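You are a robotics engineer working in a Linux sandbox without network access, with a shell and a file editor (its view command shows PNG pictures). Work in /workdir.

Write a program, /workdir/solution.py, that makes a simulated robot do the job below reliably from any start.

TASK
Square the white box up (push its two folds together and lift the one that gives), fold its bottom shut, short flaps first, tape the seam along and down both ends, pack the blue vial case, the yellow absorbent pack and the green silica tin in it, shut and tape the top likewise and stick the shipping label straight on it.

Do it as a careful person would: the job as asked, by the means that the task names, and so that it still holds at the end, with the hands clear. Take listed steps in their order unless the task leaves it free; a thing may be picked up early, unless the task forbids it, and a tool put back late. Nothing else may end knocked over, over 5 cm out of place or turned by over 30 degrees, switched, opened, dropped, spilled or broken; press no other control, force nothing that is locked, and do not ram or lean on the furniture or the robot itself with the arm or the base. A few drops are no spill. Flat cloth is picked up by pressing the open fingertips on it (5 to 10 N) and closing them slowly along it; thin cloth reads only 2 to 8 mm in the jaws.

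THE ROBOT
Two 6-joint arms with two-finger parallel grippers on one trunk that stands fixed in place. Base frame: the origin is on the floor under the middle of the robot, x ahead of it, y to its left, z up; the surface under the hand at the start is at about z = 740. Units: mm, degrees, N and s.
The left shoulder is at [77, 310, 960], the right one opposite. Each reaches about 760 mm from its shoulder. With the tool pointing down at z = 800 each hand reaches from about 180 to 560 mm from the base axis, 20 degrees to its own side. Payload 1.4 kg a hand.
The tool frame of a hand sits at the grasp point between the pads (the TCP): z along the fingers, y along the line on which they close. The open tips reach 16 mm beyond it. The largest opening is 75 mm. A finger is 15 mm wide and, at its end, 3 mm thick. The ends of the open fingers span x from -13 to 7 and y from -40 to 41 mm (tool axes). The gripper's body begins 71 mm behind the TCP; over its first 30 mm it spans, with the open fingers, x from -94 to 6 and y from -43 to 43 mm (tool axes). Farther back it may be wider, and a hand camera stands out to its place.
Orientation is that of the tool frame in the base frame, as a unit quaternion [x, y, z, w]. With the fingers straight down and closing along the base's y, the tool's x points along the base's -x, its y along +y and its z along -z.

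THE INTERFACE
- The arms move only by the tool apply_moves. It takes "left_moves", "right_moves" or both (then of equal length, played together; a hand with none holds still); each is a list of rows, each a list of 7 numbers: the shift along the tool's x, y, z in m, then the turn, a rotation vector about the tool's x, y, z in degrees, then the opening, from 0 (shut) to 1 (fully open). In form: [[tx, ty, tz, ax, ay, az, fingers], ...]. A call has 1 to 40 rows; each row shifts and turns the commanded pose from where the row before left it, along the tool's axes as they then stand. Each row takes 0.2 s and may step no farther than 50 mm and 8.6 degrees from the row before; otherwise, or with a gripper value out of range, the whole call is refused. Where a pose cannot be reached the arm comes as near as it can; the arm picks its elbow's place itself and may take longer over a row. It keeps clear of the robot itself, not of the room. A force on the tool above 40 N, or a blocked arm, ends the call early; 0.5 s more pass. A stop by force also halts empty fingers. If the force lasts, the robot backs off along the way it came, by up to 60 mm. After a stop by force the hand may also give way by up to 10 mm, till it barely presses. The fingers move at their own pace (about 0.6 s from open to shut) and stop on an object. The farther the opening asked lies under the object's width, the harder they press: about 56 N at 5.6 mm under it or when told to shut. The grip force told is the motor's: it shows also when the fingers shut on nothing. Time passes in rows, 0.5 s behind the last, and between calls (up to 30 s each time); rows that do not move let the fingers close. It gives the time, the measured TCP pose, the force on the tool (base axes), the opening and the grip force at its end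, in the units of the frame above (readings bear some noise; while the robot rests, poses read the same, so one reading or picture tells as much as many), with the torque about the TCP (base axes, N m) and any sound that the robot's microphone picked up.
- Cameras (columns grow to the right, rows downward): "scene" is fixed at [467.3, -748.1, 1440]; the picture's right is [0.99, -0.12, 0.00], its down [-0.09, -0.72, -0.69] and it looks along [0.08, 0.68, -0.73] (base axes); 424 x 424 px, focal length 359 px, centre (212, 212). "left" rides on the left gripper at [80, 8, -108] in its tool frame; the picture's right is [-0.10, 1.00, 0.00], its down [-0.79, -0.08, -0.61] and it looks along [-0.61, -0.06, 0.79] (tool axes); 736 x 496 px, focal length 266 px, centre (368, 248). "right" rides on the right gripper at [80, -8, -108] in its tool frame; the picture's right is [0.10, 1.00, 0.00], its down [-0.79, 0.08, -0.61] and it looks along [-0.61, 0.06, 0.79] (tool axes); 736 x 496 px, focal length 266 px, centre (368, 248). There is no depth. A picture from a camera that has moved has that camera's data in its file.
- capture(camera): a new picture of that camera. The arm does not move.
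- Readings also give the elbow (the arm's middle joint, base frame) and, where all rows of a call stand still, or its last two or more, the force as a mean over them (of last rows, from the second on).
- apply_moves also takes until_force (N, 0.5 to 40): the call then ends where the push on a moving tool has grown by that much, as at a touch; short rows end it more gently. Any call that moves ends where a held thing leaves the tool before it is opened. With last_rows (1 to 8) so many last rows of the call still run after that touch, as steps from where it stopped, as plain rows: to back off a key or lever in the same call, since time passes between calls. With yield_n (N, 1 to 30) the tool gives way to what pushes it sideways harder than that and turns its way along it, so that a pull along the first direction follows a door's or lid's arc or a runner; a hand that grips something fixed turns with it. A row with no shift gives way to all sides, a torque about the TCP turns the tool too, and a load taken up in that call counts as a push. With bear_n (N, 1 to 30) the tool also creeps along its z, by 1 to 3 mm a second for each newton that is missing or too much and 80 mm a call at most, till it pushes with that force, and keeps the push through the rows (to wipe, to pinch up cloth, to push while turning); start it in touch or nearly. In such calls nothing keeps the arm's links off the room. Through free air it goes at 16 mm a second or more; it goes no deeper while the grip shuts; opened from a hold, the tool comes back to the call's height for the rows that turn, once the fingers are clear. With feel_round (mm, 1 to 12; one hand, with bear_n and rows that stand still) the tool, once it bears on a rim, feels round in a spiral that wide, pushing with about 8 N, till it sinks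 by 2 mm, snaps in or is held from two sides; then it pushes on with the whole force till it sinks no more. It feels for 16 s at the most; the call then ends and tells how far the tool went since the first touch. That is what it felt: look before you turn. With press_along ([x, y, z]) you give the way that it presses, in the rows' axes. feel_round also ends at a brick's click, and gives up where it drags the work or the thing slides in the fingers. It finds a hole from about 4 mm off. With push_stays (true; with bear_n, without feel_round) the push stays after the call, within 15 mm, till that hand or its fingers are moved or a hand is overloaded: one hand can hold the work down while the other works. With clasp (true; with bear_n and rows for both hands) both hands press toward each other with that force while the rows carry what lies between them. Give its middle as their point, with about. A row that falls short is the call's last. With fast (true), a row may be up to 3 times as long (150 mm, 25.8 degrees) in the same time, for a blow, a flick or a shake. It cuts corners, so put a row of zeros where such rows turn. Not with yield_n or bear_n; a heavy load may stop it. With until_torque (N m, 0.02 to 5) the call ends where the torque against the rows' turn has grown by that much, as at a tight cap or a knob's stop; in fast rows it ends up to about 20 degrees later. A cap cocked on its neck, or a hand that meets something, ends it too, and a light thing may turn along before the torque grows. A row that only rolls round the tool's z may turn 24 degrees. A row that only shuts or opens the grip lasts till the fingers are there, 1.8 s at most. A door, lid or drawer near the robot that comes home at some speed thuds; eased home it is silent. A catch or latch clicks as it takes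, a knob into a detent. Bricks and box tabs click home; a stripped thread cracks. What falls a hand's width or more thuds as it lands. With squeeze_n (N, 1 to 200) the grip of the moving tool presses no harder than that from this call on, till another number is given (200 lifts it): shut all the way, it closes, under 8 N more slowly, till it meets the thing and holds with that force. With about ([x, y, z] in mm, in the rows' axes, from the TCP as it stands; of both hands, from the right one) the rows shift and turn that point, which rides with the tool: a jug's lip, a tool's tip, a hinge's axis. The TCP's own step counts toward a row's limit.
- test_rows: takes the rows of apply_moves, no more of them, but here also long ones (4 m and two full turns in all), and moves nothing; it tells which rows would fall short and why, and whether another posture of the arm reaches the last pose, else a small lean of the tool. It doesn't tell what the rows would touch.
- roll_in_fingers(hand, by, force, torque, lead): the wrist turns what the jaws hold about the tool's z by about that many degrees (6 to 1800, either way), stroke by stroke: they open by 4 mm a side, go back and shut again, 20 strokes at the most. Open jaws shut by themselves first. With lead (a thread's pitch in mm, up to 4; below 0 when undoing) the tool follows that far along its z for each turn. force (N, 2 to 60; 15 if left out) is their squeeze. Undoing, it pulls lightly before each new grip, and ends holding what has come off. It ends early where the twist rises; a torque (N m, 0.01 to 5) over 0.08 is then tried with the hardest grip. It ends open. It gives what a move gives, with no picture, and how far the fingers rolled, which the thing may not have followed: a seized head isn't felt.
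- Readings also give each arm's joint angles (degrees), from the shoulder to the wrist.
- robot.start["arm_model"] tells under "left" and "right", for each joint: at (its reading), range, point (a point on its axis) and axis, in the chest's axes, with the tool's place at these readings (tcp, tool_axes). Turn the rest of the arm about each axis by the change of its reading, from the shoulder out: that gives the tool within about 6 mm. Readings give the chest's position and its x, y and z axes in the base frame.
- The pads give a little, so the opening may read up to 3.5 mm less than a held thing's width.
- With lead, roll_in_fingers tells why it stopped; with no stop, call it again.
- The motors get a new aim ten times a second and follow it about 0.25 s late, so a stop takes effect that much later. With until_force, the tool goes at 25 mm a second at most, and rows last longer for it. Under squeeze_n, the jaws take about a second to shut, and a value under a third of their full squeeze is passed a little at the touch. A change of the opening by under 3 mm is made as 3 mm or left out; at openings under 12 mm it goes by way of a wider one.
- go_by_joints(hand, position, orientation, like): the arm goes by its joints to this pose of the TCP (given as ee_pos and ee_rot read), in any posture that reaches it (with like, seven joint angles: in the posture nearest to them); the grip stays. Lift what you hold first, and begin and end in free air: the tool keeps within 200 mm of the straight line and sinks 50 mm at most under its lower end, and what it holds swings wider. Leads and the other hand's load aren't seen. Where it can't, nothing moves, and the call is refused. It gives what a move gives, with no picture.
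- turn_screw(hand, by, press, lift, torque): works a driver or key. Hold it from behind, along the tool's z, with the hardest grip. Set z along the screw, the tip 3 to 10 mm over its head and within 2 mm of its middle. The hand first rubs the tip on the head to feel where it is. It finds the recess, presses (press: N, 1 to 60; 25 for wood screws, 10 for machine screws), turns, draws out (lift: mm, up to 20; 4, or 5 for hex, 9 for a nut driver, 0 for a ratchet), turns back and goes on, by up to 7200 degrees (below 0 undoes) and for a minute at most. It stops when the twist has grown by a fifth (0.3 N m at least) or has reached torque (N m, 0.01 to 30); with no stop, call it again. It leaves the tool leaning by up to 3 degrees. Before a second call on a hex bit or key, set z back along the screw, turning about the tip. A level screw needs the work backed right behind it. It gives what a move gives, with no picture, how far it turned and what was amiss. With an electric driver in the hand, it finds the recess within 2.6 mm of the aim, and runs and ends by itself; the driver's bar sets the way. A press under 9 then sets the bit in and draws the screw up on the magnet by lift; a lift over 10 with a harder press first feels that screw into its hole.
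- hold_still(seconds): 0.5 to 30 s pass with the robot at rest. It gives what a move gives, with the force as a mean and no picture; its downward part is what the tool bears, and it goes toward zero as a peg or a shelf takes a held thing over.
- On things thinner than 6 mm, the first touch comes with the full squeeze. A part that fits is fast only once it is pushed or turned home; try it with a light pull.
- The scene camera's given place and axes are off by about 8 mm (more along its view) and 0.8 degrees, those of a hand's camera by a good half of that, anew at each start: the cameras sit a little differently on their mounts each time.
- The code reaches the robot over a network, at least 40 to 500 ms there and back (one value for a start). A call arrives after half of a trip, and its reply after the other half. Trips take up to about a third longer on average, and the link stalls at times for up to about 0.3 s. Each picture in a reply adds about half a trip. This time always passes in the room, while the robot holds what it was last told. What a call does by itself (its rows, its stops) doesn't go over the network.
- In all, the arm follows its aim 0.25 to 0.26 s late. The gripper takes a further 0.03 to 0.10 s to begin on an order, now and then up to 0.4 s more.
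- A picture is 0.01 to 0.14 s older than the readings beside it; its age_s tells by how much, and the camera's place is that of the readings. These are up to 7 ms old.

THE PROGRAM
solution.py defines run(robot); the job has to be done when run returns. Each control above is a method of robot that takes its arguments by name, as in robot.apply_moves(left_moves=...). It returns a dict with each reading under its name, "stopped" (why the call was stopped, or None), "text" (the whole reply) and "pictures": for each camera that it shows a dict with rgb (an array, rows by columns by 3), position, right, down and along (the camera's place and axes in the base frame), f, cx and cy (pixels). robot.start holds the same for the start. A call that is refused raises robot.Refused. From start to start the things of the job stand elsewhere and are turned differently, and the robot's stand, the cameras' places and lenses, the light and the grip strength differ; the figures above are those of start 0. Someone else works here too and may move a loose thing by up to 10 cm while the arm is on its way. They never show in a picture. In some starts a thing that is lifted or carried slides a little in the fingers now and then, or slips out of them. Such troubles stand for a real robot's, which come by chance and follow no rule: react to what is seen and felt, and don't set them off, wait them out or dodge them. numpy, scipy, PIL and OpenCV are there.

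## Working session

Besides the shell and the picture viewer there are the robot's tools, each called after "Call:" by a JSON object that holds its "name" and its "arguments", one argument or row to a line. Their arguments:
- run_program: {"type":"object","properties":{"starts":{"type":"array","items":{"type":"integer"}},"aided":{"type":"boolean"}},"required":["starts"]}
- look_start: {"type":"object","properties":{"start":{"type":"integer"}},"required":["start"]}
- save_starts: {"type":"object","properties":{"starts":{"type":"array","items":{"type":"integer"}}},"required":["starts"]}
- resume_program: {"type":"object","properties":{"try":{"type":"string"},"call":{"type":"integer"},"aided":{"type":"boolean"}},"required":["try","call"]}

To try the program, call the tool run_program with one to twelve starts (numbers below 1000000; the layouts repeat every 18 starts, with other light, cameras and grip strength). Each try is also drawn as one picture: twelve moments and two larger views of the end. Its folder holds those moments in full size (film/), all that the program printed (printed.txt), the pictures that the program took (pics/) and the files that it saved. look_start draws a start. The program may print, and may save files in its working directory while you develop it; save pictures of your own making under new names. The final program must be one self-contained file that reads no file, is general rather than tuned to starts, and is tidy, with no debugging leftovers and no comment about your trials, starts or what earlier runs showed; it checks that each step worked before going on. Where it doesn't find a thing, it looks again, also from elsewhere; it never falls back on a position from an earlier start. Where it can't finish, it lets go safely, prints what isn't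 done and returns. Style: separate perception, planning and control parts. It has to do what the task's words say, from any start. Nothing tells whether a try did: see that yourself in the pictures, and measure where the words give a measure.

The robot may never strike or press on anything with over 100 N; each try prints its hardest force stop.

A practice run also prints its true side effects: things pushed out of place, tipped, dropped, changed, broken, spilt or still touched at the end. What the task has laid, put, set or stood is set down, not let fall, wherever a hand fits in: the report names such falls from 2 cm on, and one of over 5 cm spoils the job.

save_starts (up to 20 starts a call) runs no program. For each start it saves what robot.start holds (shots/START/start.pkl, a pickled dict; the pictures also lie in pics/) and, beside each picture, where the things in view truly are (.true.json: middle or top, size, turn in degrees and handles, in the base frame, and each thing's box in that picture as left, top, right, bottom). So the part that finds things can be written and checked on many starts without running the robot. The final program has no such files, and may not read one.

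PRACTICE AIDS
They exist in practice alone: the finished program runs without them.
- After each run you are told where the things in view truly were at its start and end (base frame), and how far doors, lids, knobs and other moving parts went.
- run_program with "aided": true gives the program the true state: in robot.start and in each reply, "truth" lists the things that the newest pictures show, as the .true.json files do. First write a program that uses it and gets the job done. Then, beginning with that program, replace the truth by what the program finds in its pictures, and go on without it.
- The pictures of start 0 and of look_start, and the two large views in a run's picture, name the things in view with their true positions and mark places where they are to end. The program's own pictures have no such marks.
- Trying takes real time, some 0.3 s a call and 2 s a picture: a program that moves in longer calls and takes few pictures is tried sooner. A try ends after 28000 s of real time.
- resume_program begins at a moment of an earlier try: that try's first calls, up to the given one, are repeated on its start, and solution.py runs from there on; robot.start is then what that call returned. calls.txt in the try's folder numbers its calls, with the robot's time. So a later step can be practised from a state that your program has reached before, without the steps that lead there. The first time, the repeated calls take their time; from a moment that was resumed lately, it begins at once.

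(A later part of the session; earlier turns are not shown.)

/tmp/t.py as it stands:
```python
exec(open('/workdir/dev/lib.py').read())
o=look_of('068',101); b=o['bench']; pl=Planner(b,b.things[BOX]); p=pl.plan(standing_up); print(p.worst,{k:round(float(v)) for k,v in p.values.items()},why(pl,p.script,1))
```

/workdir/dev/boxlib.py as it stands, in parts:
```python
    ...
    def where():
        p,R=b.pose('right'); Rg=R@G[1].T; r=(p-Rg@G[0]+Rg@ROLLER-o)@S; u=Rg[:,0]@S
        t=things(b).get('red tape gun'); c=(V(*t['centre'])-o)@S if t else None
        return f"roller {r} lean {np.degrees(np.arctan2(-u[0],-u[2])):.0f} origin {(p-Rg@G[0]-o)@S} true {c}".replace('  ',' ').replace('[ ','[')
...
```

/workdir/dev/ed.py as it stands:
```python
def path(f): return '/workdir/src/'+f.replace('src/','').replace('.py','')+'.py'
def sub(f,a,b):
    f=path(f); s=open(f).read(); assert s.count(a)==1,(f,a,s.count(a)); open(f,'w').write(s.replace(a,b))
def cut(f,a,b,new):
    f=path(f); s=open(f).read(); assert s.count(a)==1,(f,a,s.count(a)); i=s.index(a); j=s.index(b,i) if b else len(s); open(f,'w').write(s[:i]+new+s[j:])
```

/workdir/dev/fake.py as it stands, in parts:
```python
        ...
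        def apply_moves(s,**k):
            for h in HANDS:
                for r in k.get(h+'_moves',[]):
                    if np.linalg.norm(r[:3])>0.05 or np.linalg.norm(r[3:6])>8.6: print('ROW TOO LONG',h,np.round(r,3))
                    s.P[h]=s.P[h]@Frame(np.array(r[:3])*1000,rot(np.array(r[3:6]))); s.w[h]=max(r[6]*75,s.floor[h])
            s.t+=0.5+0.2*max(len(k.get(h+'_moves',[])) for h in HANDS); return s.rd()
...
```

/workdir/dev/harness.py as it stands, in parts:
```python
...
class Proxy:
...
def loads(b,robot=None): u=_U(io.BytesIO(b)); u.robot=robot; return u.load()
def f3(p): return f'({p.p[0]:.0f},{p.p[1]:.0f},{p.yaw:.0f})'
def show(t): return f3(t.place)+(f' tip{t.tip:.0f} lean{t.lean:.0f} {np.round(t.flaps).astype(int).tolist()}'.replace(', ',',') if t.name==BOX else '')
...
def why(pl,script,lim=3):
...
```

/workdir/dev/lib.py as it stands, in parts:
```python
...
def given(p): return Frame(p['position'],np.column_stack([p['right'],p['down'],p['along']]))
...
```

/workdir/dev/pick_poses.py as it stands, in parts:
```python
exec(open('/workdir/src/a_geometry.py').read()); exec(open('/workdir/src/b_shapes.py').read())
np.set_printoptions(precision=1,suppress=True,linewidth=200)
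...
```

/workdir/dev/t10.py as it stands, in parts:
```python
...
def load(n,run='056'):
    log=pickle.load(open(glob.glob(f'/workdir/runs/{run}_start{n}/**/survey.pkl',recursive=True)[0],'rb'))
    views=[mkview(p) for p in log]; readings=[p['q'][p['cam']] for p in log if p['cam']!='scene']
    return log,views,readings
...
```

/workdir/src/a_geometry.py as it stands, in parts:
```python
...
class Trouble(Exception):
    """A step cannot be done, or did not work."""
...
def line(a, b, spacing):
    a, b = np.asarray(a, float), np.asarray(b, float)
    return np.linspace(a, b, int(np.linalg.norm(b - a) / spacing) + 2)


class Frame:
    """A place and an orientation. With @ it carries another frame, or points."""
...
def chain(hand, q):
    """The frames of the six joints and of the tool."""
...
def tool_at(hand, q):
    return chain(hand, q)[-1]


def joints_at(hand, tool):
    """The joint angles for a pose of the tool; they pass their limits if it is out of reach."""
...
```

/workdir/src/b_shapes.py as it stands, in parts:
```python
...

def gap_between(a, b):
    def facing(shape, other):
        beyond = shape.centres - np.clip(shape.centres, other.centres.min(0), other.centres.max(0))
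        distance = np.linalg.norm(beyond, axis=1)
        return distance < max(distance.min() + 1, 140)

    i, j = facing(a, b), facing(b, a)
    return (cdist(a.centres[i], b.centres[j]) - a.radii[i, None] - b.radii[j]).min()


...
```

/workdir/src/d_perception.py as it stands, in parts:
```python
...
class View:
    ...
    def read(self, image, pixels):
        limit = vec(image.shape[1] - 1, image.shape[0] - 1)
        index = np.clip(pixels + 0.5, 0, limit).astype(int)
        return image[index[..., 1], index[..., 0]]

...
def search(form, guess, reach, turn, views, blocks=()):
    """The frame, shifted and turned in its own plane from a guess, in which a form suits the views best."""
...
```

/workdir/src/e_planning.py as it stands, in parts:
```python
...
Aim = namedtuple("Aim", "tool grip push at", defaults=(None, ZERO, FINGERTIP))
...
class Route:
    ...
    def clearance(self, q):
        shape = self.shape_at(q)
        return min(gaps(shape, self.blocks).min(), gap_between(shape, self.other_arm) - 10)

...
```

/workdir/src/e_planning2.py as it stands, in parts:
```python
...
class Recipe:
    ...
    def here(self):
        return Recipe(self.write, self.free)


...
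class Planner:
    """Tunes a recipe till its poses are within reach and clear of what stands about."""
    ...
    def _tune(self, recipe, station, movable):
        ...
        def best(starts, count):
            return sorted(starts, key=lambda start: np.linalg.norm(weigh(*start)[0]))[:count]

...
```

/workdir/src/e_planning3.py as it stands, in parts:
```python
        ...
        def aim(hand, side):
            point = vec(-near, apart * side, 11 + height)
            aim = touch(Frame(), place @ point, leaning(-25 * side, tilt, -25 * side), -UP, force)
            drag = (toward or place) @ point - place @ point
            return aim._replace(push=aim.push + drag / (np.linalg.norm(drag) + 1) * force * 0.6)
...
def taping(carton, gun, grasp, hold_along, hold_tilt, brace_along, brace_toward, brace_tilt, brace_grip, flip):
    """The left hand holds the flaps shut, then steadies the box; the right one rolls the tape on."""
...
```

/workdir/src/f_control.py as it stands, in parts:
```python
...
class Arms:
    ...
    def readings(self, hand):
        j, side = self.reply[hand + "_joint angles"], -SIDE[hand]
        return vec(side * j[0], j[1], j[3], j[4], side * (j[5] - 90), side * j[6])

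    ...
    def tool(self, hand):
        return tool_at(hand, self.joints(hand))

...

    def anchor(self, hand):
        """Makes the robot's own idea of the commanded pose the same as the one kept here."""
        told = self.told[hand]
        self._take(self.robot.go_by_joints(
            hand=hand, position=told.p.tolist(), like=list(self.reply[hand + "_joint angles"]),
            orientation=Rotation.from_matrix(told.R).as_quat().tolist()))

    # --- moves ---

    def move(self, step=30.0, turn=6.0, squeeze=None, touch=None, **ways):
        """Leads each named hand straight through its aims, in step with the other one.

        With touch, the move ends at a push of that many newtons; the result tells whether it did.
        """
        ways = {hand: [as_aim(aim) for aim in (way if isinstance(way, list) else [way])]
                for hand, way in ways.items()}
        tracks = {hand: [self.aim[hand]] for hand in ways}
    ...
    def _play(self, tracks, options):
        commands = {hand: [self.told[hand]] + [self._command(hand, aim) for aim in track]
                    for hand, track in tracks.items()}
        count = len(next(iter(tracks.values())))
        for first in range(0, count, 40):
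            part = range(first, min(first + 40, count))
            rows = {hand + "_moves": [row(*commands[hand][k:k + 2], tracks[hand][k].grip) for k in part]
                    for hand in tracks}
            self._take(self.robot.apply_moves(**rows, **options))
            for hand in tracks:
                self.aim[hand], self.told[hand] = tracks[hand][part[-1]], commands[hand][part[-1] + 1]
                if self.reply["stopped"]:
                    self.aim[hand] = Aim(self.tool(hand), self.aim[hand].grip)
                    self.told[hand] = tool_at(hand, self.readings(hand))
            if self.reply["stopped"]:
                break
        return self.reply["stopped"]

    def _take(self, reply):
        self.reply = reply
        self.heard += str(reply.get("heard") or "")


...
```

```bash
cd /workdir && sed -i 's/080_start4/081_start4/' dev/t.py && OMP_NUM_THREADS=1 python dev/t.py | tail -n +2
```

```text
('L1', 'fing') 56 45 41 40 37 33 32 29< 24 23 21< 20< 20< 18< 12< 10< 8< 8< -3< -11<
('L2', 'fing') 39< 37 35 34< 33< 33< 28 28 27 27 26< 26< 25< 24< 23< 22< 21< 21 21 21 20< 20 19 19< 18 18 18< 16 16< 15< 15< 13< 12< 10< 10< 9 9 6 6 6< 6< 5< 3< 1 -12 -15<
('L2', 'palm') 36 26
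('L3', 'L4') 10<
('L3', 'cam') 22< 1<
('L3', 'fing') 45< 43< 32< 32< 26< 24< 23< 20< 20 20 20< 18 17< 17< 15< 15< 14 14 14 14< 14< 13< 12< 11 11 10< 10 9 7 6 6 5 4< 4 4< 4< 3 3< 3< 2 2< 2 2< 0 -1< -2< -2< -3< -4< -5 -7 -7< -7 -8 -11< -11< -12< -14< -15< -16<
('L3', 'palm') 43< 30< 26< 19
('L4', 'L4') 30 29< 13 13
('L4', 'cam') -3<
('L4', 'fing') 47 46 44 41 34< 30< 30 28 24 24 23 23< 23 19 19< 19 18< 16 16< 16 14< 14 13 12< 12 11< 11 11 10< 10 9< 8< 7 5 4< 3 3 1 1< -1< -2 -3< -3< -4 -4< -6< -6< -10< -16<
('L4', 'palm') 53 51 42 28 27 23 18 17 16 11 8 8< 3< 2 -5< -6 -16<
('cam', 'cam') 12< 3< -14< -16< -17<
('cam', 'fing') 29< 19< 16< 15< 8< 6< 5< -3< -10< -11< -11<
('cam', 'palm') 47< 12< 0< -0< -1< -13< -15<
('fing', 'fing') 26< 23< 21< 20< 20< 12< 12< 8< 6 5< 5< 5< 5< 5< 4< 4< 4< 4< 4< 4< 4< 4< 2< 2< 1<
('fing', 'motor') 32< -4< -5<
('fing', 'palm') 37 33< 33< 33< 31 18< 16< 16< 12 12< 12< 10< 10< 10< 9< 7 6< 6< 5< 5< 3< 2< 2 1< -1< -1< -1< -1< -1< -2< -2< -2 -3< -3< -3< -4< -4< -4< -4 -5< -5< -5< -6
('motor', 'palm') -5<
('palm', 'palm') 26< 14< 8< 7< 6 5< -4< -4< -4< -6< -6< -9 -9< -11<
```

```bash
cd /workdir && cat > dev/t.py <<'EOF'
exec(open('dev/lib.py').read())
import re
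D=pickle.load(open('runs/081_start4/guard.pkl','rb'))
def skel(hand,t):
    fr=chain(hand,joints_at(hand,t)); p=[f.p for f in fr]
    return {'up':line(p[1],p[2],5),'fore':line(p[2],p[3],5),'w':line(p[3],p[4],5),'hand':line(p[4],p[6],5)}
from collections import defaultdict
S=defaultdict(list)
for poses,gl,gr,text in D:
    m=re.search(r'row (\d+): the arm would meet the other arm',text)
    if not m and 'every row' not in text: continue
    k=int(m.group(1))-1 if m else len(poses)-1
    if k<2: continue
    a=skel('left',Frame(*poses[k][0])); b=skel('right',Frame(*poses[k][1]))
    L=sorted((cdist(a[i],b[j]).min(),i,j) for i in a for j in b)
    S[L[0][1],L[0][2]].append(f"{L[0][0]:.0f}{'' if m else '<'}")
for k,v in sorted(S.items()): print(k,' '.join(sorted(v,key=lambda s:-float(s.rstrip('<')))))
print([d[3][:260] for d in D if 'meet' in d[3]][:2])
EOF
OMP_NUM_THREADS=1 python dev/t.py
```

```text
('fore', 'fore') 139<
('fore', 'hand') 143 141 134< 124 123 119 116 108 106 106 105 104 99 99 99 97< 97 96< 94 93 92 92< 91< 91< 91 90 87< 87< 86 85 85 85 84< 83 83 82< 81 81< 81 78< 77 76 76 75 74< 74 74 70< 70< 69 69 69< 69< 67< 65< 64 63 59
('hand', 'hand') 189 185 169< 165 158< 149 147< 146< 145 144< 144 143 142 142< 142 141 139 139< 138< 137 136< 136< 136< 135< 135< 134 134 134 134 133 132< 132 131< 131 130< 129< 128 128< 126 126 125 125 124< 124 122< 121 121< 118 118< 117 117< 116< 116< 116< 115< 115 115< 114< 114< 114 113 112 112 112 109 109 106< 105< 104< 100< 100< 99< 98< 98< 97< 96 94< 94< 94 92< 91 91< 90< 89< 89 89< 87< 86 86< 85< 84< 84< 83< 83< 83 82< 82< 82< 81< 80 79< 78< 77 77< 76< 73< 72< 70< 69< 69< 68 68< 65< 65 58< 58 56< 51< 48< 45< 43< 39< 38< 32< 31< 23< 21< 19<
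('up', 'hand') 96 86
('w', 'hand') 171< 166 158 135 128< 125< 120 117 111< 110< 107 101< 99< 98< 94 94 93 85 83 80 80 79 77 75 73 73 70 68 58< 55
['right hand would fall short: row 38 (row 38: the arm would meet the other arm; short by 3.0 mm and 0.0 degrees; no clear posture reaches the last pose from here; it does with the tool turned by [11.0, 3.0, 9.0] degrees about the base axes)', 'right hand would fall short: row 34, 35, 36, 37, 38 (row 34: the arm would meet the other arm; short by 4.0 mm and 0.0 degrees; no clear posture reaches the last pose from here; it does with the tool turned by [17.0, -11.0, -22.0] degrees about the base axes)']
```

```bash
cd /workdir && cat > dev/t.py <<'EOF'
exec(open('dev/lib.py').read())
import re
D=pickle.load(open('runs/081_start4/guard.pkl','rb'))
X_=[];hit=[];G=[]
def fr(hand,t):
    f=chain(hand,joints_at(hand,t)); return np.array([np.column_stack([x.R,x.p]) for x in f])
for poses,gl,gr,text in D:
    m=re.search(r'row (\d+): the arm would meet the other arm',text)
    if not m and 'every row' not in text: continue
    k=int(m.group(1))-1 if m else len(poses)-1
    if k<3: continue
    X_.append((fr('left',Frame(*poses[k][0])),fr('right',Frame(*poses[k][1])))); hit.append(bool(m)); G.append((gl,gr))
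X_=np.array(X_); hit=np.array(hit); print(len(hit),hit.sum())
links=[1,2,3,4,6,6]
p0=np.array([[0,0,0,0,0,264,55],[-60,0,20,-60,0,245,45],[0,0,0,0,0,74,45],[-40,0,0,20,0,0,45],[-44,0,-166,-44,0,-80,50],[-30,0,-70,0,0,0,30]],float)
def segd(p,q,r,s):
    d1,d2,w=q-p,s-r,p-r; dot=lambda a,b:(a*b).sum(-1)
    a,e,f,c,b=dot(d1,d1)+1e-6,dot(d2,d2)+1e-6,dot(d2,w),dot(d1,w),dot(d1,d2)
    u=np.clip((b*f-c*e)/(a*e-b*b+1e-6),0,1); t=np.clip((b*u+f)/e,0,1); u=np.clip((b*t-c)/a,0,1)
    return np.linalg.norm(w+d1*u[...,None]-d2*t[...,None],axis=-1)
def gp(P,full=False):
    P=P.reshape(-1,7); F=X_[:,:,links]
    A=np.einsum('nhkij,kj->nhki',F[...,:3],P[:,:3])+F[...,3]; B=np.einsum('nhkij,kj->nhki',F[...,:3],P[:,3:6])+F[...,3]
    d=segd(A[:,0,:,None],B[:,0,:,None],A[:,1,None],B[:,1,None])-P[:,6][:,None]-P[:,6]
    return d if full else d.reshape(len(d),-1).min(1)
def res(P):
    g=gp(P); return np.concatenate([np.where(hit,g+1.5,np.minimum(g,0)),0.03*(P-p0.ravel())])
rng=np.random.default_rng(0); best=[]
for t in range(14):
    r=least_squares(res,p0.ravel()+rng.normal(0,12,p0.size)*(t>0),loss='soft_l1',f_scale=2,max_nfev=60); best.append((r.cost,r.x))
best.sort(key=lambda b:b[0]); print([round(b[0]) for b in best])
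for c,P in best[:2]:
    print(P.reshape(-1,7).round()); g=gp(P); print(np.percentile(g[hit],[0,5,25,50,75,95,100]),np.sort(g[~hit])[:8])
    d=gp(P,True)[hit]; print(np.bincount(d.reshape(len(d),-1).argmin(1),minlength=36).reshape(6,6).tolist())
EOF
OMP_NUM_THREADS=1 python dev/t.py
```

```text
219 109
[964, 1166, 1194, 1230, 1295, 1321, 1388, 1482, 1502, 1505, 1548, 1771, 1779, 1783]
[[-61.  65.  28.  36. -19. 297.  76.]
 [-77.  34.  19. -58. -20. 241.  52.]
 [-11.  -6.   7.  10. -13.  63.  34.]
 [-75. -19. -11.   5. -15.  14.  35.]
 [-70.  43. -71. -65. -42. -70.  13.]
 [ -3.  39. -62.  -3.  -2. -12.  18.]]
[-17.1 -11.2  -3.1  -0.7   3.4   9.8  30.4] [-20.7 -17.1 -15.4 -10.7 -10.1  -9.2  -4.9  -4.4]
[[0, 0, 0, 2, 4, 18], [0, 0, 0, 0, 6, 25], [0, 0, 0, 0, 0, 0], [0, 1, 1, 4, 19, 25], [0, 0, 0, 0, 2, 1], [0, 0, 0, 0, 0, 1]]
[[  0.   0.   1.  -4. -15. 236.  70.]
 [-36. -39.  12. -64.   7. 191.  55.]
 [-81. -22.  74.  21. -42. -14.  30.]
 [-29. -16.  -7.  28.  -1.  10.  28.]
 [-74.  32. -83.   5.  36. -52.  17.]
 [-63. -30. -82.  -8. -10. -17.  21.]]
[-28.1 -12.2  -3.8  -0.7   3.4  13.4  25.7] [-22.5 -20.  -16.7 -15.7 -14.3 -12.7 -10.   -4.4]
[[0, 0, 0, 0, 0, 1], [0, 0, 1, 0, 7, 26], [0, 1, 4, 4, 32, 28], [0, 0, 0, 0, 0, 1], [0, 0, 0, 0, 2, 1], [0, 0, 0, 0, 1, 0]]
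```

```bash
cd /workdir && cat > dev/t.py <<'EOF'
from ed import *
sub('src/b_shapes.py','''def gap_between(a, b):
    def facing''','''def gap_between(a, b):
    """The room between two arms. The robot stops them short, as if their links were thicker."""
    def facing''')
sub('src/b_shapes.py','''    return (cdist(a.centres[i], b.centres[j]) - a.radii[i, None] - b.radii[j]).min()''',
'''    return (cdist(a.centres[i], b.centres[j]) - 1.55 * (a.radii[i, None] + b.radii[j])).min()''')
sub('src/b_shapes.py','distance.min() + 1, 140)','distance.min() + 1, 180)')
sub('src/e_planning.py','gap_between(shape, self.other_arm) - 10)','gap_between(shape, self.other_arm))')
sub('src/f_control.py','''            self._take(self.robot.apply_moves(**rows, **options))
            for hand in tracks:
                self.aim[hand], self.told[hand] = tracks[hand][part[-1]], commands[hand][part[-1] + 1]
                if self.reply["stopped"]:
                    self.aim[hand] = Aim(self.tool(hand), self.aim[hand].grip)
                    self.told[hand] = tool_at(hand, self.readings(hand))
            if self.reply["stopped"]:
                break
        return self.reply["stopped"]
''','''            self._take(self.robot.apply_moves(**rows, **options))
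            for hand in tracks:
                self.aim[hand], self.told[hand] = tracks[hand][part[-1]], commands[hand][part[-1] + 1]
            stopped, fell_short = self.reply["stopped"], "out of reach" in self.reply["text"]
            if stopped or fell_short:
                self.relax(*tracks)
                if fell_short:
                    raise Trouble("an arm fell short of its aim")
                return stopped
        return None
''')
sub('src/f_control.py','''    # --- moves ---
''','''    def relax(self, *hands):
        """Makes the hands aim for where they are."""
        for hand in hands:
            self.aim[hand] = Aim(self.tool(hand), self.aim[hand].grip)
            self.told[hand] = tool_at(hand, self.readings(hand))
            self.anchor(hand)

    # --- moves ---
''')
EOF
PYTHONPATH=dev python dev/t.py; cat dev/dry.py dev/drystubs.py dev/dryx.py dev/fake.py; cat > dev/t.py <<'EOF'
exec(open('dev/lib.py').read())
n,job=loads(open('runs/075_start4/cp_d.pkl','rb').read(),Proxy.__new__(Proxy))
gun,grasp,_=job.arms.load['right']; print(show(job.box))
for rec in (taping.given(grasp=grasp).here(),taping.given(grasp=grasp)):
    pl=Planner(job.bench,job.box,gun); t=time.time(); p=pl._tune(rec,rec.station,()); print(p.place and f3(p.place),p.worst,{k:round(float(v),1) for k,v in p.values.items()},why(pl,p.script),time.time()-t)
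EOF
OMP_NUM_THREADS=1 python dev/t.py
```

```text
"""whole job on a perfect follower, from the true layouts: dry.py N... [-f FIRST]"""
exec(open('/workdir/dev/lib.py').read())
sys.path.insert(0,'/workdir/dev'); import fake,os
os.chdir('/tmp')
def load_bench(b,n):
    if n[0]=='r':
        o=loads(open(glob.glob(f'/workdir/runs/{n[1:]}*/cp_1.pkl')[0],'rb').read())[1].bench; b.near,b.right,b.left=o.near,o.right,o.left; b.things.update(o.things); print(b.near,b.right,b.left,[show(t) for t in b.things.values()]); return
    b.near,b.right,b.left,T=pickle.load(open(f'/workdir/dev/bench{n}.pkl','rb'))
    for k,v in T.items(): b.put(Thing(k,level(*v)))
WHY_SHIFT=True; instrument(); start=pickle.load(open('/workdir/shots/4/start.pkl','rb'))
Worker.glance=lambda s,name,*a,**k: name in s.things
snap=lambda *a:0
pick=Worker.pick_up
def pick2(s,name,hand,*a,**k):
    R_.robot.floor[hand]=HOLDING[name][0]; pick(s,name,hand,*a,**k)
Worker.pick_up=pick2
grip=Arms.grip
def grip2(s,squeeze=None,**g):
    for h,v in g.items():
        if v>0.05: R_.robot.floor[h]=0
    grip(s,squeeze,**g)
Arms.grip=grip2
if os.path.exists('/workdir/dev/drystubs.py'): exec(open('/workdir/dev/drystubs.py').read())
for n in sys.argv[1:]:
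    R_=Proxy(fake.make(globals(),start)); JOB=job=Job(R_); load_bench(job.bench,n); print('START',n,flush=True); t0=time.time()
    job.arms.travel(TRUNK,**postured(SURVEY[-1],HANDS))
    try:
        for k,(what,step) in list(enumerate(job.steps()))[1:]:
            print('==',k,what,R_.n,round(R_.clock),flush=True); loads(dumps((R_.n,JOB))); step()
        print('DONE',n,R_.n,round(R_.clock),round(time.time()-t0))
    except Exception: print('BROKE',n,traceback.format_exc()[-600:])
rf=Route.find
def rf2(s,*a,**k):
    t=time.process_time()
    try: w=rf(s,*a,**k)
    except Trouble: print('   ROUTE FAIL',s.hand,s.ends,s.margin); raise
    if time.process_time()-t>3: print(f'   route {s.hand} {time.process_time()-t:.0f}s',len(w),s.ends)
    return w
Route.find=rf2
"""run extra code from a checkpoint on a perfect follower: dryx.py RUN/TAG file"""
exec(open('/workdir/dev/dry.py').read().split('for n in sys.argv')[0])
r,t=sys.argv[1].split('/'); fk=fake.make(globals(),start); R_=Proxy(fk)
R_.n,JOB=loads(open(glob.glob(f'/workdir/runs/{r}*/cp_{t}.pkl')[0],'rb').read(),R_); fk.P=dict(JOB.arms.told); job=JOB
exec(open('/workdir/'+sys.argv[2]).read())
# a perfect follower, to catch unreachable poses and code errors
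import pickle,numpy as np
def make(G,start):
    Frame,tool_at,joints_at,HANDS,SIDE,rot=(G[k] for k in 'Frame tool_at joints_at HANDS SIDE rot'.split())
    class Fake:
        class Refused(Exception): pass
        def __init__(s):
            s.floor={h:0 for h in HANDS}; s.t=0; s.calls=0; s.P={}; s.w={h:75 for h in HANDS}
            for h in HANDS:
                j=start[h+'_joint angles']; k=-SIDE[h]; s.P[h]=tool_at(h,np.array([k*j[0],j[1],j[3],j[4],k*(j[5]-90),k*j[6]]))
            s.start=s.rd()
        def rd(s):
            o={'clock':round(s.t,1),'stopped':None,'pictures':start.get('pictures')}; s.calls+=1
            for h,t in s.P.items():
                q=joints_at(h,t); k=-SIDE[h]
                o.update({h+'_grip_width':s.w[h],h+'_gripper_force':0,h+'_force':[0,0,0],h+'_joint angles':[k*q[0],q[1],0,q[2],q[3],k*q[4]+90,k*q[5]]})
            return o
        def apply_moves(s,**k):
            for h in HANDS:
                for r in k.get(h+'_moves',[]):
                    if np.linalg.norm(r[:3])>0.05 or np.linalg.norm(r[3:6])>8.6: print('ROW TOO LONG',h,np.round(r,3))
                    s.P[h]=s.P[h]@Frame(np.array(r[:3])*1000,rot(np.array(r[3:6]))); s.w[h]=max(r[6]*75,s.floor[h])
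            s.t+=0.5+0.2*max(len(k.get(h+'_moves',[])) for h in HANDS); return s.rd()
        def go_by_joints(s,**k): return s.rd()
        def hold_still(s,seconds): return s.rd()
        def capture(s,camera): return {'pictures':{camera:start['pictures'][camera]}}
    return Fake()
(497,-90,133) tip0 lean2 [90,90,50,46]
None 6.281657076760983 {'hold_along': 64.2, 'hold_tilt': 33.6, 'brace_along': 49.9, 'brace_toward': 140.0, 'brace_tilt': 76.0, 'brace_grip': 0.6, 'flip': 0.0} arms@finish24=6 held@finish21=6 trunk/0@finish24=4 7.678915500640869
(499,-127,132) 3.0228735381656757 {'hold_along': 68.7, 'hold_tilt': 32.8, 'brace_along': 62.0, 'brace_toward': 124.2, 'brace_tilt': 71.9, 'brace_grip': 0.6, 'flip': 180.0} trunk/0@finish25=3 7.555322170257568
```

```bash
cd /workdir && sed -n 1,420p src/d_perception.py
```

```text
# ======================================================================================
# Perception
# ======================================================================================

CAMERAS = (*HANDS, "scene")

# Hue, its half range, and the least and greatest saturation, after white balance.
TINTS = {"table": (31, 13, 0.17, 0.44), "orange": (27, 9, 0.48, 1), "yellow": (46, 9, 0.42, 1),
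         "red": (2, 14, 0.36, 1), "green": (138, 25, 0.25, 1), "blue": (225, 20, 0.36, 1)}


class View:
    """A picture, with the frame of its camera (right, down, along) and the robot's place in it."""

    def __init__(self, name, picture, camera, robot, white):
        self.name, self.picture, self.rgb = name, picture, picture["rgb"]
        self.camera, self.white = camera, white
        self.focal, self.centre = picture["f"], vec(picture["cx"], picture["cy"]) - 0.5
        self.free = np.ones(self.rgb.shape[:2], np.uint8)
        for pixel, depth, radius in zip(*self.project(robot.centres), robot.radii) if robot else ():
            if depth > radius + 12 and np.abs(pixel).max() < 3000:
                size = (radius + 6) * self.focal / np.sqrt(depth ** 2 - radius ** 2) + 2
                cv2.circle(self.free, tuple(pixel.astype(int).tolist()), int(size), 0, -1)
        self.free[:3] = self.free[-3:] = self.free[:, :3] = self.free[:, -3:] = 0
        self._maps = {}

    def project(self, points, camera=None):
        local = (camera or self.camera).inverse @ points
        return local[..., :2] / np.maximum(local[..., 2:], 1) * self.focal + self.centre, local[..., 2]

    def rays(self, pixels):
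        """Directions in the camera's own axes."""
        pixels = np.atleast_2d(pixels)
        return unit(np.column_stack([(pixels - self.centre) / self.focal, np.ones(len(pixels))]))

    def read(self, image, pixels):
        limit = vec(image.shape[1] - 1, image.shape[0] - 1)
        index = np.clip(pixels + 0.5, 0, limit).astype(int)
        return image[index[..., 1], index[..., 0]]

    def unhidden(self, points, blocks):
        """Which points no block hides."""
        shown = np.ones(len(points), bool)
        reach = 1 - 3.0 / np.linalg.norm(points - self.camera.p, axis=1)
        for frame, half in blocks:
            start = frame.inverse @ self.camera.p
            step = frame.inverse @ points - start + 1e-9
            half = np.maximum(half - 1.0, 0.01)
            a, b = (-half - start) / step, (half - start) / step
            enter, leave = np.minimum(a, b).max(1), np.maximum(a, b).min(1)
            shown &= ~((enter < leave) & (enter < reach) & (leave > 0))
        return shown

    def shows(self, points, blocks=()):
        pixels, depth = self.project(points)
        return (depth > 25) & (self.read(self.free, pixels) > 0) & self.unhidden(points, blocks)

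    @cached_property
    def hsv(self):
        smooth = cv2.GaussianBlur((self.rgb / self.white).astype(np.float32), (0, 0), 0.8)
        hsv = cv2.cvtColor(smooth, cv2.COLOR_RGB2HSV)
        hsv[..., 2] /= np.percentile(hsv[..., 2], 97)
        return hsv

    @cached_property
    def tones(self):
        """The picture on a scale on which steps in the shade count nearly as much as lit ones."""
        return cv2.GaussianBlur(np.log(self.rgb.astype(np.float32) + 40), (0, 0), 0.7)

    def coloured(self, colour):
        if colour not in self._maps:
            hue, saturation, value = self.hsv.transpose(2, 0, 1)
            if colour in TINTS:
                middle, span, low, high = TINTS[colour]
                mask = (np.abs(wrap(hue - middle)) < span) & (saturation > low) & (saturation <= high) & (value > 0.1)
            else:
                mask = {"white": (saturation < 0.15) & (value > 0.68), "dark": value < 0.38,
                        "grey": (saturation < 0.17) & (value > 0.2)}[colour]
            self._maps[colour] = mask & (self.free > 0)
        return self._maps[colour]

    def likeness(self, colour, blur):
        """1 on this colour, -1 on bare table, 0 where the picture tells nothing."""
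        if (colour, blur) not in self._maps:
            image = self.coloured(colour).astype(np.float32) - self.coloured("table")
            self._maps[colour, blur] = cv2.GaussianBlur(image, (0, 0), blur)
        return self._maps[colour, blur]

    def edge_field(self, blur):
        """The edges of the picture, smeared out, as vectors at twice their direction."""
        if blur not in self._maps:
            dx, dy = (cv2.Sobel(self.tones, -1, *order) / 8 for order in ((1, 0), (0, 1)))
            field = np.dstack([(dy * dy - dx * dx).mean(2), -2 * (dx * dy).mean(2)])
            power = np.linalg.norm(field, axis=2)
            strongest = cv2.dilate(power, np.ones((5, 5), np.uint8))
            field *= (self.free / (strongest + 0.02 ** 2))[..., None]
            self._maps[blur] = cv2.GaussianBlur(field, (0, 0), blur) * np.hypot(1, 1.1 * blur)
        return self._maps[blur]

    def crossings(self, points, tangents, reach):
        """Looks across each edge of a model for the edge in the picture.

        Gives where it is, the direction across it, and whether one was found.
        """
        pixels = self.project(points)[0]
        along = unit(self.project(points + tangents)[0] - pixels + 1e-9)
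        across = along[:, ::-1] * (1, -1)
        steps = np.arange(-reach - 1, reach + 1.01, 0.5)
        profile = 0
        for beside in (-1.5, 0, 1.5):
            where = (pixels + along * beside)[:, None] + across[:, None] * steps[:, None]
            profile += cv2.remap(self.tones, where.astype(np.float32), None, cv2.INTER_LINEAR,
                                 borderMode=cv2.BORDER_REPLICATE) / 3
        slope = np.sqrt(((profile[:, 2:] - profile[:, :-2]) ** 2).mean(2))
        before, here, after = slope[:, :-2], slope[:, 1:-1], slope[:, 2:]
        worth = np.where((here >= before) & (here > after) & (here > 0.014),
                         np.sqrt(here) * np.exp(-(steps[2:-2] / reach) ** 2), 0)
        best = np.arange(len(points)), worth.argmax(1)
        fraction = (after - before)[best] / (2 * (2 * here - before - after)[best] + 1e-9)
        offset = steps[2:-2][best[1]] + 0.5 * np.clip(fraction, -1, 1)
        return pixels + across * offset[:, None], across, worth[best] > 0

    @cached_property
    def features(self):
        sift = cv2.SIFT_create(1200, contrastThreshold=0.02)
        points, words = sift.detectAndCompute(cv2.cvtColor(self.rgb, cv2.COLOR_RGB2GRAY), self.free)
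        if words is None:
            return np.zeros((0, 3)), np.zeros((0, 128))
        return self.rays(np.array([p.pt for p in points]) - 0.25), np.sqrt(words / words.sum(1, keepdims=True))


# --- fitting models to views ----------------------------------------------------------

def edge_match(view, points, tangents, blur):
    """How well the picture has an edge, running the same way, at each point."""
    pixels = view.project(points)[0]
    x, y = np.moveaxis(unit(view.project(points + tangents)[0] - pixels + 1e-9), -1, 0)
    field = view.read(view.edge_field(blur), pixels)
    return np.minimum(field[..., 0] * (x * x - y * y) + field[..., 1] * 2 * x * y, 1)


def skin_match(view, points, colours, blur):
    """How well the picture has the right colour at each point."""
    pixels, match = view.project(points)[0], np.zeros(points.shape[:-1])
    for colour in set(colours):
        match[..., colours == colour] = view.read(view.likeness(colour, blur), pixels[..., colours == colour, :])
    return match


def agreement(model, views, blocks=(), blur=1):
    """A score by which to choose among models of the same thing."""
    blocks, total = [*model.blocks, *blocks], 0.0
    for view in views:
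        edges, skin = view.shows(model.edges, blocks), view.shows(model.skin, blocks)
        total += (edge_match(view, model.edges[edges], model.tangents[edges], blur) - 0.2).sum()
        total += np.minimum(skin_match(view, model.skin[skin], model.colours[skin], blur), 0.2).sum()
    return total


def nudged(frame, values):
    return frame @ Frame((values[0], values[1], 0), rot_z(values[2]))


def search(form, guess, reach, turn, views, blocks=()):
    """The frame, shifted and turned in its own plane from a guess, in which a form suits the views best."""
    random, placed = np.random.default_rng(0), form.at(guess)
    blocks = [*placed.blocks, *blocks]
    seen = [(view, *(random.permutation(np.flatnonzero(view.unhidden(points, blocks)))[:most]
                     for points, most in ((placed.edges, 120), (placed.skin, 60)))) for view in views]

    def score(trials, blur):
        turns, total = np.array([rot_z(-angle) for angle in trials[:, 2]]) @ guess.R.T, np.zeros(len(trials))
        places = (guess @ (trials * vec(1, 1, 0)))[:, None]
        for view, edges, skin in seen:
            total += edge_match(view, places + form.edges[edges] @ turns, form.tangents[edges] @ turns, blur).sum(1)
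            total += skin_match(view, places + form.skin[skin] @ turns, form.colours[skin], blur).sum(1)
        return total

    limits = vec(reach, reach, turn)
    width = limits / 4
    trials = np.vstack([ZERO, random.uniform(-1, 1, (200 + 8 * int(reach + turn), 3)) * limits])
    for blur in (7, 4, 4, 2, 1):
        best = trials[np.argsort(-score(trials, blur))[:10]]
        trials = np.vstack([best, np.repeat(best, 16, 0) + random.normal(0, 1, (160, 3)) * width])
        width = width / 2
    return nudged(guess, best[0])


def edge_pairs(model, view, blocks, reach):
    """The edge points that the view shows and has an edge for, with that edge, and how many it shows."""
    shown = np.flatnonzero(view.shows(model.edges, [*model.blocks, *blocks]))
    if not len(shown):
        return shown, np.zeros((0, 2)), np.zeros((0, 2)), 0
    pixels, across, found = view.crossings(model.edges[shown], model.tangents[shown], reach)
    return shown[found], pixels[found], across[found], len(shown)


def refine(build, spreads, views, blocks=()):
    """Fits the numbers that build a model, all nought at first, to the edges in the views."""
    values = np.zeros(len(spreads))
    for reach in (6, 4, 3):
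        model = build(values)
        pairs = [(view, *edge_pairs(model, view, blocks, reach)[:3]) for view in views]
        slopes = np.dstack([build(values + step * 0.1).edges - model.edges for step in np.eye(len(values))]) * 10

        def misfit(change):
            edges = model.edges + slopes @ change
            return np.concatenate([((view.project(edges[index])[0] - pixels) * across).sum(1)
                                   for view, index, pixels, across in pairs])

        values = values + robust_step(misfit, values, spreads, reach / 2.5)
    return values


def robust_step(misfit, values, spreads, scale):
    """The change of the values that makes the misfits small, giving large ones little weight."""
    count, base = len(values), misfit(0 * values)
    slopes = np.column_stack([misfit(step * 0.01) - base for step in np.eye(count)]) * 100
    prior, change = 1 / np.asarray(spreads, float) ** 2, np.zeros(count)
    for _ in range(6):
        weights = 0.15 / (1 + ((base + slopes @ change) / scale) ** 2) ** 2
        change = -np.linalg.solve(slopes.T * weights @ slopes + np.diag(prior),
                                  slopes.T @ (weights * base) + prior * values)
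    return change


def is_seen(model, views, blocks=()):
    """Whether the views bear the model out, both by its edges and by its colours; None if they miss it."""
    blocks, misses, shown, likeness = [*model.blocks, *blocks], [], 0, []
    for view in views:
        index, pixels, across, count = edge_pairs(model, view, blocks, 4)
        misses += list(np.abs(((view.project(model.edges[index])[0] - pixels) * across).sum(1)))
        shown += count
        skin = view.shows(model.skin, blocks)
        likeness += list(skin_match(view, model.skin[skin], model.colours[skin], 1))
    if shown < 25:
        return None
    return bool((np.array(misses) < 2.5).sum() > 0.55 * shown and np.sum(likeness) > 0.3 * len(likeness))


def locate(form, guess, reach, turn, views, blocks=()):
    found = search(form, guess, reach, turn, views, blocks)
    if reach > 40 or turn > 30:
        found = search(form, found, 20, 15, views, blocks)
    return nudged(found, refine(lambda values: form.at(nudged(found, values)), (8, 8, 8), views, blocks))


def fit_thing(guess, reach, turn, views, blocks):
    if guess.name == BOX:
        return fit_carton(guess, reach, turn, views, blocks)
    return guess.at(locate(guess.form, guess.place, reach, 1 if guess.name == TIN else turn, views, blocks))


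def fit_carton(guess, reach, turn, views, blocks):
    """The box near a guess, with the lean of its walls and the angles of the flaps that are ajar."""
    def best(cartons):
        return max(cartons, key=lambda carton: agreement(carton.model, views, blocks))

    loose = not guess.bottom_shut and guess.flaps != SHUT
    leans = guess.lean + (vec(-24, -12, 0, 12, 24) if loose and guess.tip == 90 else vec(0))
    cartons = [replace(guess, lean=lean) for lean in leans]
    found = best(c.at(locate(c.form, c.place, reach, turn, views, blocks)) for c in cartons)
    ajar = np.isin(guess.flaps, (0, 90), invert=True)
    for flap in np.eye(4)[ajar]:
        found = best(replace(found, flaps=tuple(found.flaps + flap * change)) for change in range(-28, 29, 4))

    def build(values):
        return replace(found, place=nudged(found.place, values), lean=found.lean + values[3] * loose,
                       flaps=tuple(found.flaps + values[4:] * ajar))

    return build(refine(lambda values: build(values).model, (6, 6, 4, 4, 4, 4, 4, 4), views, blocks))


def fit_held(thing, tool, views, blocks):
    """A thing in the fingers, which may have slid between them."""
    jaws = tool @ Frame(ZERO, rot_x(90))
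    within = jaws.inverse @ thing.place
    form = thing.form.at(within)
    jaws = search(form, jaws, 14, 10, views, blocks)
    values = refine(lambda values: form.at(adjusted(jaws, values)), (5, 5, 2, 1.5, 1.5, 4), views, blocks)
    return thing.at(adjusted(jaws, values) @ within)


# --- calibration ----------------------------------------------------------------------

# How far an arm's joint readings and its camera's place and turn may be off, and how much
# further the camera may stray in any one posture.
ARM_SPREADS = vec(0.7, 0.6, 0.6, 1.5, 2, 2.5, 0.8, 0.8, 1.5, 0.3, 0.3, 0.3)
STRAY_SPREADS = vec(1.2, 1.2, 1.2, 0.18, 0.18, 0.18)


def adjusted(frame, values):
    return frame @ Frame(values[:3], rot(values[3:]))


def align_camera(views, model, spreads, blocks=()):
    """The true frame of the camera that took these views, from a model whose place is known."""
    given = views[0].camera

    def score(values):
        for view in views:
            view.camera = adjusted(given, values)
        return sum(edge_match(view, model.edges, model.tangents, 2).sum() for view in views)

    values = max(np.random.default_rng(0).normal(0, 1.3, (600, 6)) * spreads, key=score)
    for reach in (6, 4, 3, 3):
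        score(values)
        pairs = [(view, *edge_pairs(model, view, blocks, reach)[:3]) for view in views]

        def misfit(change):
            camera = adjusted(given, values + change)
            return 2 * np.concatenate([((view.project(model.edges[index], camera)[0] - pixels) * across).sum(1)
                                       for view, index, pixels, across in pairs])

        values = values + robust_step(misfit, values, spreads, reach)
    score(values)
    return views[0].camera


def mount_from_fingers(hand, views):
    """Where a hand's camera sits, from the open fingers, which alone stay put in its pictures."""
    blend = np.percentile([view.rgb for view in views], 70, axis=0).astype(np.uint8)
    view = View(hand, {**views[0].picture, "rgb": blend}, camera_mount(hand), None, views[0].white)
    return align_camera([view], fingers_model(), vec(3, 3, 5.5, 0.3, 0.3, 0.3))


def matched_rays(views):
    """Pairs of rays from two views to the same feature, with the numbers of the views."""
    numbers, rays = [], []
    for (i, a), (j, b) in combinations(enumerate(view.features for view in views), 2):
        if min(len(a[0]), len(b[0])) > 2:
            distance = 2 - 2 * a[1] @ b[1].T
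            nearest, rows = np.argpartition(distance, 1, axis=1), np.arange(len(distance))
            clear = distance[rows, nearest[:, 0]] < 0.6 * distance[rows, nearest[:, 1]]
            clear &= distance.argmin(0)[nearest[:, 0]] == rows
            numbers += [(i, j)] * clear.sum()
            rays.append(np.stack([a[0][clear], b[0][nearest[clear, 0]]], axis=1))
    every = len(numbers) // 3000 + 1
    return np.array(numbers)[::every], np.concatenate(rays)[::every]


class Calibration:
    """Finds the errors of the joint readings from the hands' views of the same features and things."""

    def __init__(self, views, readings, mounts):
        self.views, self.readings, self.mounts = views, readings, mounts
        self.numbers, self.rays = matched_rays(views)
        self.errors = np.zeros(24 + 6 * len(views))
        self.spreads = np.concatenate([ARM_SPREADS, ARM_SPREADS, np.tile(STRAY_SPREADS, len(views))])

    def result(self, hand, errors=None):
        """The offsets of the arm's joints and the mount of its camera."""
        own = (self.errors if errors is None else errors)[12 * HANDS.index(hand):][:12]
        return own[:6], adjusted(self.mounts[hand], own[6:])

    def _cameras(self, errors):
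        arms = {hand: self.result(hand, errors) for hand in HANDS}
        return [adjusted(tool_at(view.name, q + arms[view.name][0]) @ arms[view.name][1], stray)
                for view, q, stray in zip(self.views, self.readings, errors[24:].reshape(-1, 6))]

    def _ray_misfit(self, cameras):
        places, turns = np.array([c.p for c in cameras]), np.array([c.R for c in cameras])
        a, b = np.einsum("nkij,nkj->kni", turns[self.numbers], self.rays)
        base = unit(places[self.numbers[:, 0]] - places[self.numbers[:, 1]])
        size = np.sqrt((np.cross(a, base) ** 2 + np.cross(b, base) ** 2).sum(1))
        return (np.cross(a, b) * base).sum(1) / size * self.views[0].focal

    def _correct(self, change):
        self.errors = self.errors + change
        for view, camera in zip(self.views, self._cameras(self.errors)):
            view.camera = camera

    def fit_features(self):
        for scale in (30, 14, 6, 3):
            self._correct(robust_step(lambda change: self._ray_misfit(self._cameras(self.errors + change)) * 4 / scale,
                                      self.errors, self.spreads, 4))

    def fit_things(self, things):
        """Adds the edges of things of known size, which fix the height; gives the things anew."""
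        shifts, count = np.zeros(3 * len(things)), len(self.errors)

        def placed(values):
            return [thing.at(nudged(thing.place, v)) for thing, v in zip(things, values.reshape(-1, 3))]

        def model(values):
            return joined(*(thing.model for thing in placed(values)))

        for reach in (9, 6, 4, 3, 3):
            pairs = [edge_pairs(model(shifts), view, TRUNK, reach)[:3] for view in self.views]

            def misfit(change):
                cameras, edges = self._cameras(self.errors + change[:count]), model(shifts + change[count:]).edges
                return np.concatenate([3 * self._ray_misfit(cameras)] + [
                    1.5 * ((view.project(edges[index], camera)[0] - pixels) * across).sum(1)
                    for view, camera, (index, pixels, across) in zip(self.views, cameras, pairs)])

            change = robust_step(misfit, np.concatenate([self.errors, shifts]),
                                 np.concatenate([self.spreads, np.full(len(shifts), 20)]), reach)
            self._correct(change[:count])
            shifts = shifts + change[count:]
        return placed(shifts)


def white_of(views):
    """The colour that a camera gives to the box, the brightest thing in the middle of the table."""
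    grid = np.array(list(product(range(330, 640, 6), range(-300, 300, 6), [TABLE])))
    tints = []
    for view in views:
        shades = view.read(view.rgb, view.project(grid[view.shows(grid)])[0]).astype(float)
        if len(shades) > 300:
            bright = np.median(shades[shades[:, 2] >= np.percentile(shades[:, 2], 85)], axis=0)
            tints.append(bright / bright.mean())
    return np.median(tints, axis=0) if tints else np.ones(3)


# --- finding things on the table ------------------------------------------------------

GRID_X, GRID_Y = np.arange(220, 900, 5), np.arange(-760, 800, 5)
```

```bash
cd /workdir && sed -n 421,556p src/d_perception.py; cat dev/lib.py
```

```text
GRID = np.array(list(product(GRID_X, GRID_Y, [TABLE]))).reshape(len(GRID_X), len(GRID_Y), 3)
# By which colours, at what height and over what width a thing is first made out, and how far
# from there and from straight it is then sought.
CLUES = {FLAT: (["white"], 9, 250, 50, 45), CASE: (["blue"], 15, 60, 30, 90), PACK: (["yellow"], 12, 60, 30, 90),
         TIN: (["green"], 15, 40, 30, 1), GUN: (["orange", "red"], 30, 110, 30, 180),
         FEEDER: (["dark"], 0, 100, 60, 45), LEAFLET: (["grey"], 0, 250, 130, 20),
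         BOX: (["grey"], 0, 160, 70, 45)}


def colour_map(views, colours, height):
    """For each spot of the grid, the share of the views in which it has one of these colours."""
    points = GRID.reshape(-1, 3) + UP * height
    votes, seen = np.zeros(len(points)), np.zeros(len(points))
    for view in views:
        shown, pixels = view.shows(points, TRUNK), view.project(points)[0]
        votes += shown * sum(view.read(view.coloured(colour), pixels) for colour in colours)
        seen += shown
    return (votes / (seen + 0.3)).reshape(GRID.shape[:2])


class Bench:
    """What is known of the table and of the things on it."""

    def __init__(self):
        self.things = {}
        self.near, self.right, self.left = GRID_X[0], GRID_Y[0], GRID_Y[-1]

    @property
    def table(self):
        return block((self.near + 400, (self.left + self.right) / 2, TABLE - 50), (800, self.left - self.right, 100))

    def blocks(self, *without):
        """Everything that stands on the table, and the trunk."""
        return TRUNK + [b for name, thing in self.things.items() if name not in without for b in thing.model.blocks]

    def put(self, thing):
        self.things[thing.name] = thing

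    def inset(self, points):
        """How far points lie inside the table's edges."""
        x, y = points[..., 0], points[..., 1]
        return np.minimum(x - self.near, np.minimum(y - self.right, self.left - y))

    def measure_table(self, views):
        bare = colour_map(views, ["table"], 0) > 0.45
        rows, columns = np.flatnonzero(bare.sum(1) > 30), np.flatnonzero(bare.sum(0) > 12)
        if not len(rows) or not len(columns):
            raise Trouble("the table is not to be seen")
        self.near, self.right, self.left = GRID_X[rows[0]], GRID_Y[columns[0]], GRID_Y[columns[-1]]

    def spot(self, name, views):
        """Where on the table the thing's colours show best, if anywhere."""
        colours, height, width = CLUES[name][:3]
        within = self.inset(GRID) > 25 * (name in (FEEDER, LEAFLET, BOX))
        if name in (FLAT, BOX, LEAFLET):
            within &= (GRID[..., 0] > 700) if name == LEAFLET else (GRID[..., 0] < 640)
        share = cv2.GaussianBlur(colour_map(views, colours, height) * within, (0, 0), width / 15)
        return GRID.reshape(-1, 3)[share.argmax()] if share.max() > 0.2 else None

    def find(self, name, views, others=()):
        """Looks for a thing as it is expected, then anywhere, also in the other states given.

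        Tells whether it was found.
        """
        blocks, known = self.blocks(name), self.things.get(name)

        def guesses():
            if known:
                yield [known], 20, 8
                yield [known, *others], 70, 25
            spot = self.spot(name, views)
            if spot is not None:
                place = level(750 if name == LEAFLET else spot[0], spot[1], known.place.yaw if known else 0)
                yield [thing.at(place) for thing in (known or Thing(name, place), *others)], *CLUES[name][3:]

        for things, reach, turn in guesses():
            found = max((fit_thing(thing, reach, turn, views, blocks) for thing in things),
                        key=lambda thing: agreement(thing.model, views, blocks))
            if is_seen(found.model, views, blocks):
                self.put(found)
                return True
        return False

    def review(self, views, *without):
        """Finds anew the things that the views show to have left their places."""
        for name, thing in list(self.things.items()):
            if name not in without and name in LOOSE and is_seen(thing.model, views, self.blocks(name)) is False:
                self.find(name, views)


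class Eyes:
    """Takes pictures and knows where the cameras truly are."""

    def __init__(self, robot, arms):
        self.robot, self.arms = robot, arms
        self.mounts = {hand: camera_mount(hand) for hand in HANDS}
        self.white = {name: np.ones(3) for name in CAMERAS}
        self.scene = None

    def look(self, *names):
        robot = balls(*(arm_shape(hand, self.arms.joints(hand), self.arms.width(hand) / FULL_OPENING)
                        for hand in HANDS))
        views = []
        for name in names or CAMERAS:
            picture = self.robot.capture(camera=name)["pictures"][name]
            if name in HANDS:
                camera = self.arms.tool(name) @ self.mounts[name]
            else:
                camera = self.scene or Frame(picture["position"], axes(picture["along"], picture["right"]))
            views.append(View(name, picture, camera, robot, self.white[name]))
        return views

    def calibrate(self, views, readings, bench):
        """From the survey's views and the joint readings that go with those of the hands."""
        of = {name: [view for view in views if view.name == name] for name in CAMERAS}
        self.white = {name: white_of(of[name]) for name in CAMERAS}
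        for view in views:
            view.white = self.white[view.name]
        close = [view for view in views if view.name in HANDS]
        fit = Calibration(close, readings, {hand: mount_from_fingers(hand, of[hand]) for hand in HANDS})
        fit.fit_features()
        spots = {name: bench.spot(name, close) for name in (FLAT, *ITEM_SIZE)}
        rough = [fit_thing(Thing(name, level(*spot[:2], 0)), *CLUES[name][3:], close[::3], TRUNK)
                 for name, spot in spots.items() if spot is not None]
        if not rough:
            raise Trouble("neither the box nor what goes in it is to be seen")
        for thing in fit.fit_things(rough):
            bench.put(thing)
        self.mounts = {hand: fit.result(hand)[1] for hand in HANDS}
        self.arms.recalibrate({hand: fit.result(hand)[0] for hand in HANDS})
        bench.measure_table(close)
        for name in MODELS:
            if not bench.find(name, close):
                bench.things.pop(name, None)
        known = joined(*(thing.model for thing in bench.things.values()))
        self.scene = align_camera(of["scene"], known, vec(6, 6, 10, 0.7, 0.7, 0.7), TRUNK)
import pickle,glob,time,sys
for f in sorted(glob.glob('/workdir/src/[a-y]_*.py')): exec(compile(open(f).read(),f,'exec'))
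exec(open('/workdir/dev/harness.py').read())
np.set_printoptions(precision=1,suppress=True,linewidth=200)
def given(p): return Frame(p['position'],np.column_stack([p['right'],p['down'],p['along']]))
def mkview(p,white=np.ones(3)):
    c=p['cam']; robot=balls(*(arm_shape(h,p['q'][h],p['w'][h]/75) for h in HANDS))
    return View(c,p,given(p) if c=='scene' else tool_at(c,p['q'][c])@camera_mount(c),robot,white)
def truth_of(log):
    T={}
    for p in log:
        t=p['truth'] or []; t=t['things'] if isinstance(t,dict) else t
        for x in t: T[x['name']]=x
    return T
def true_frames(T):
    o={}
    for n,k,d in ((CASE,CASE,0),(PACK,PACK,0),(TIN,TIN,0),(GUN,'red tape gun',0),(FEEDER,'label feeder',90)):
        if k in T: o[n]=level(*T[k]['centre'][:2],T[k]['yaw']+d)
    if GUN in o: o[GUN]=o[GUN]@Frame((37.5,8.5,0))
    if 'white box' in T: o[FLAT]=level(*T['white box']['centre'][:2],T['white box']['yaw']+90)@Frame((0,-75,0))
    if 'box leaflet' in T: o[LEAFLET]=level(*T['box leaflet']['centre'][:2],T['box leaflet']['yaw']+90)@Frame((-96.5,0,0))
    return o
def overlay(view,model,blocks=(),scale=1):
    im=cv2.resize(view.rgb[:,:,::-1],None,fx=scale,fy=scale,interpolation=cv2.INTER_CUBIC); m=cv2.resize(view.free,im.shape[1::-1])==0; im[m]=(im[m]*0.7+[60,0,0]).astype(np.uint8)
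    s=view.shows(model.edges,[*model.blocks,*blocks]); u=(view.project(model.edges[s])[0]+.5)*scale-.5
    for x in u: cv2.circle(im,tuple((x*16).astype(int).tolist()),20,(255,0,255),-1,cv2.LINE_AA,4)
    return im
def montage(ims,cols,w=None,name='a'):
    if w: ims=[cv2.resize(i,(w,int(i.shape[0]*w/i.shape[1])),interpolation=cv2.INTER_AREA) for i in ims]
    H=max(i.shape[0] for i in ims); W=max(i.shape[1] for i in ims); ims=[cv2.copyMakeBorder(i,0,H-i.shape[0],0,W-i.shape[1],0) for i in ims]; ims+=[ims[0]*0]*(-len(ims)%cols)
    cv2.imwrite(f'/workdir/v/{name}.png',np.vstack([np.hstack(ims[i:i+cols]) for i in range(0,len(ims),cols)]))
def diff(a,b,period=360): return np.r_[(a.p-b.p)[:2],wrap(a.yaw-b.yaw,period)]

def look_of(r,n):
    o=loads(open(glob.glob(f'/workdir/runs/{r}*/look{int(n):03d}.pkl')[0],'rb').read()); vs=[]
    for name,p,cam,free,white in o['views']:
        v=View(name,{**p,'rgb':cv2.imdecode(p['rgb'],1)},cam,None,white); v.free=cv2.imdecode(free,0); vs.append(v)
    b=Bench(); b.near,b.right,b.left=o['bench']; b.things.update(o['things']); o['views'],o['bench']=vs,b; return o
```

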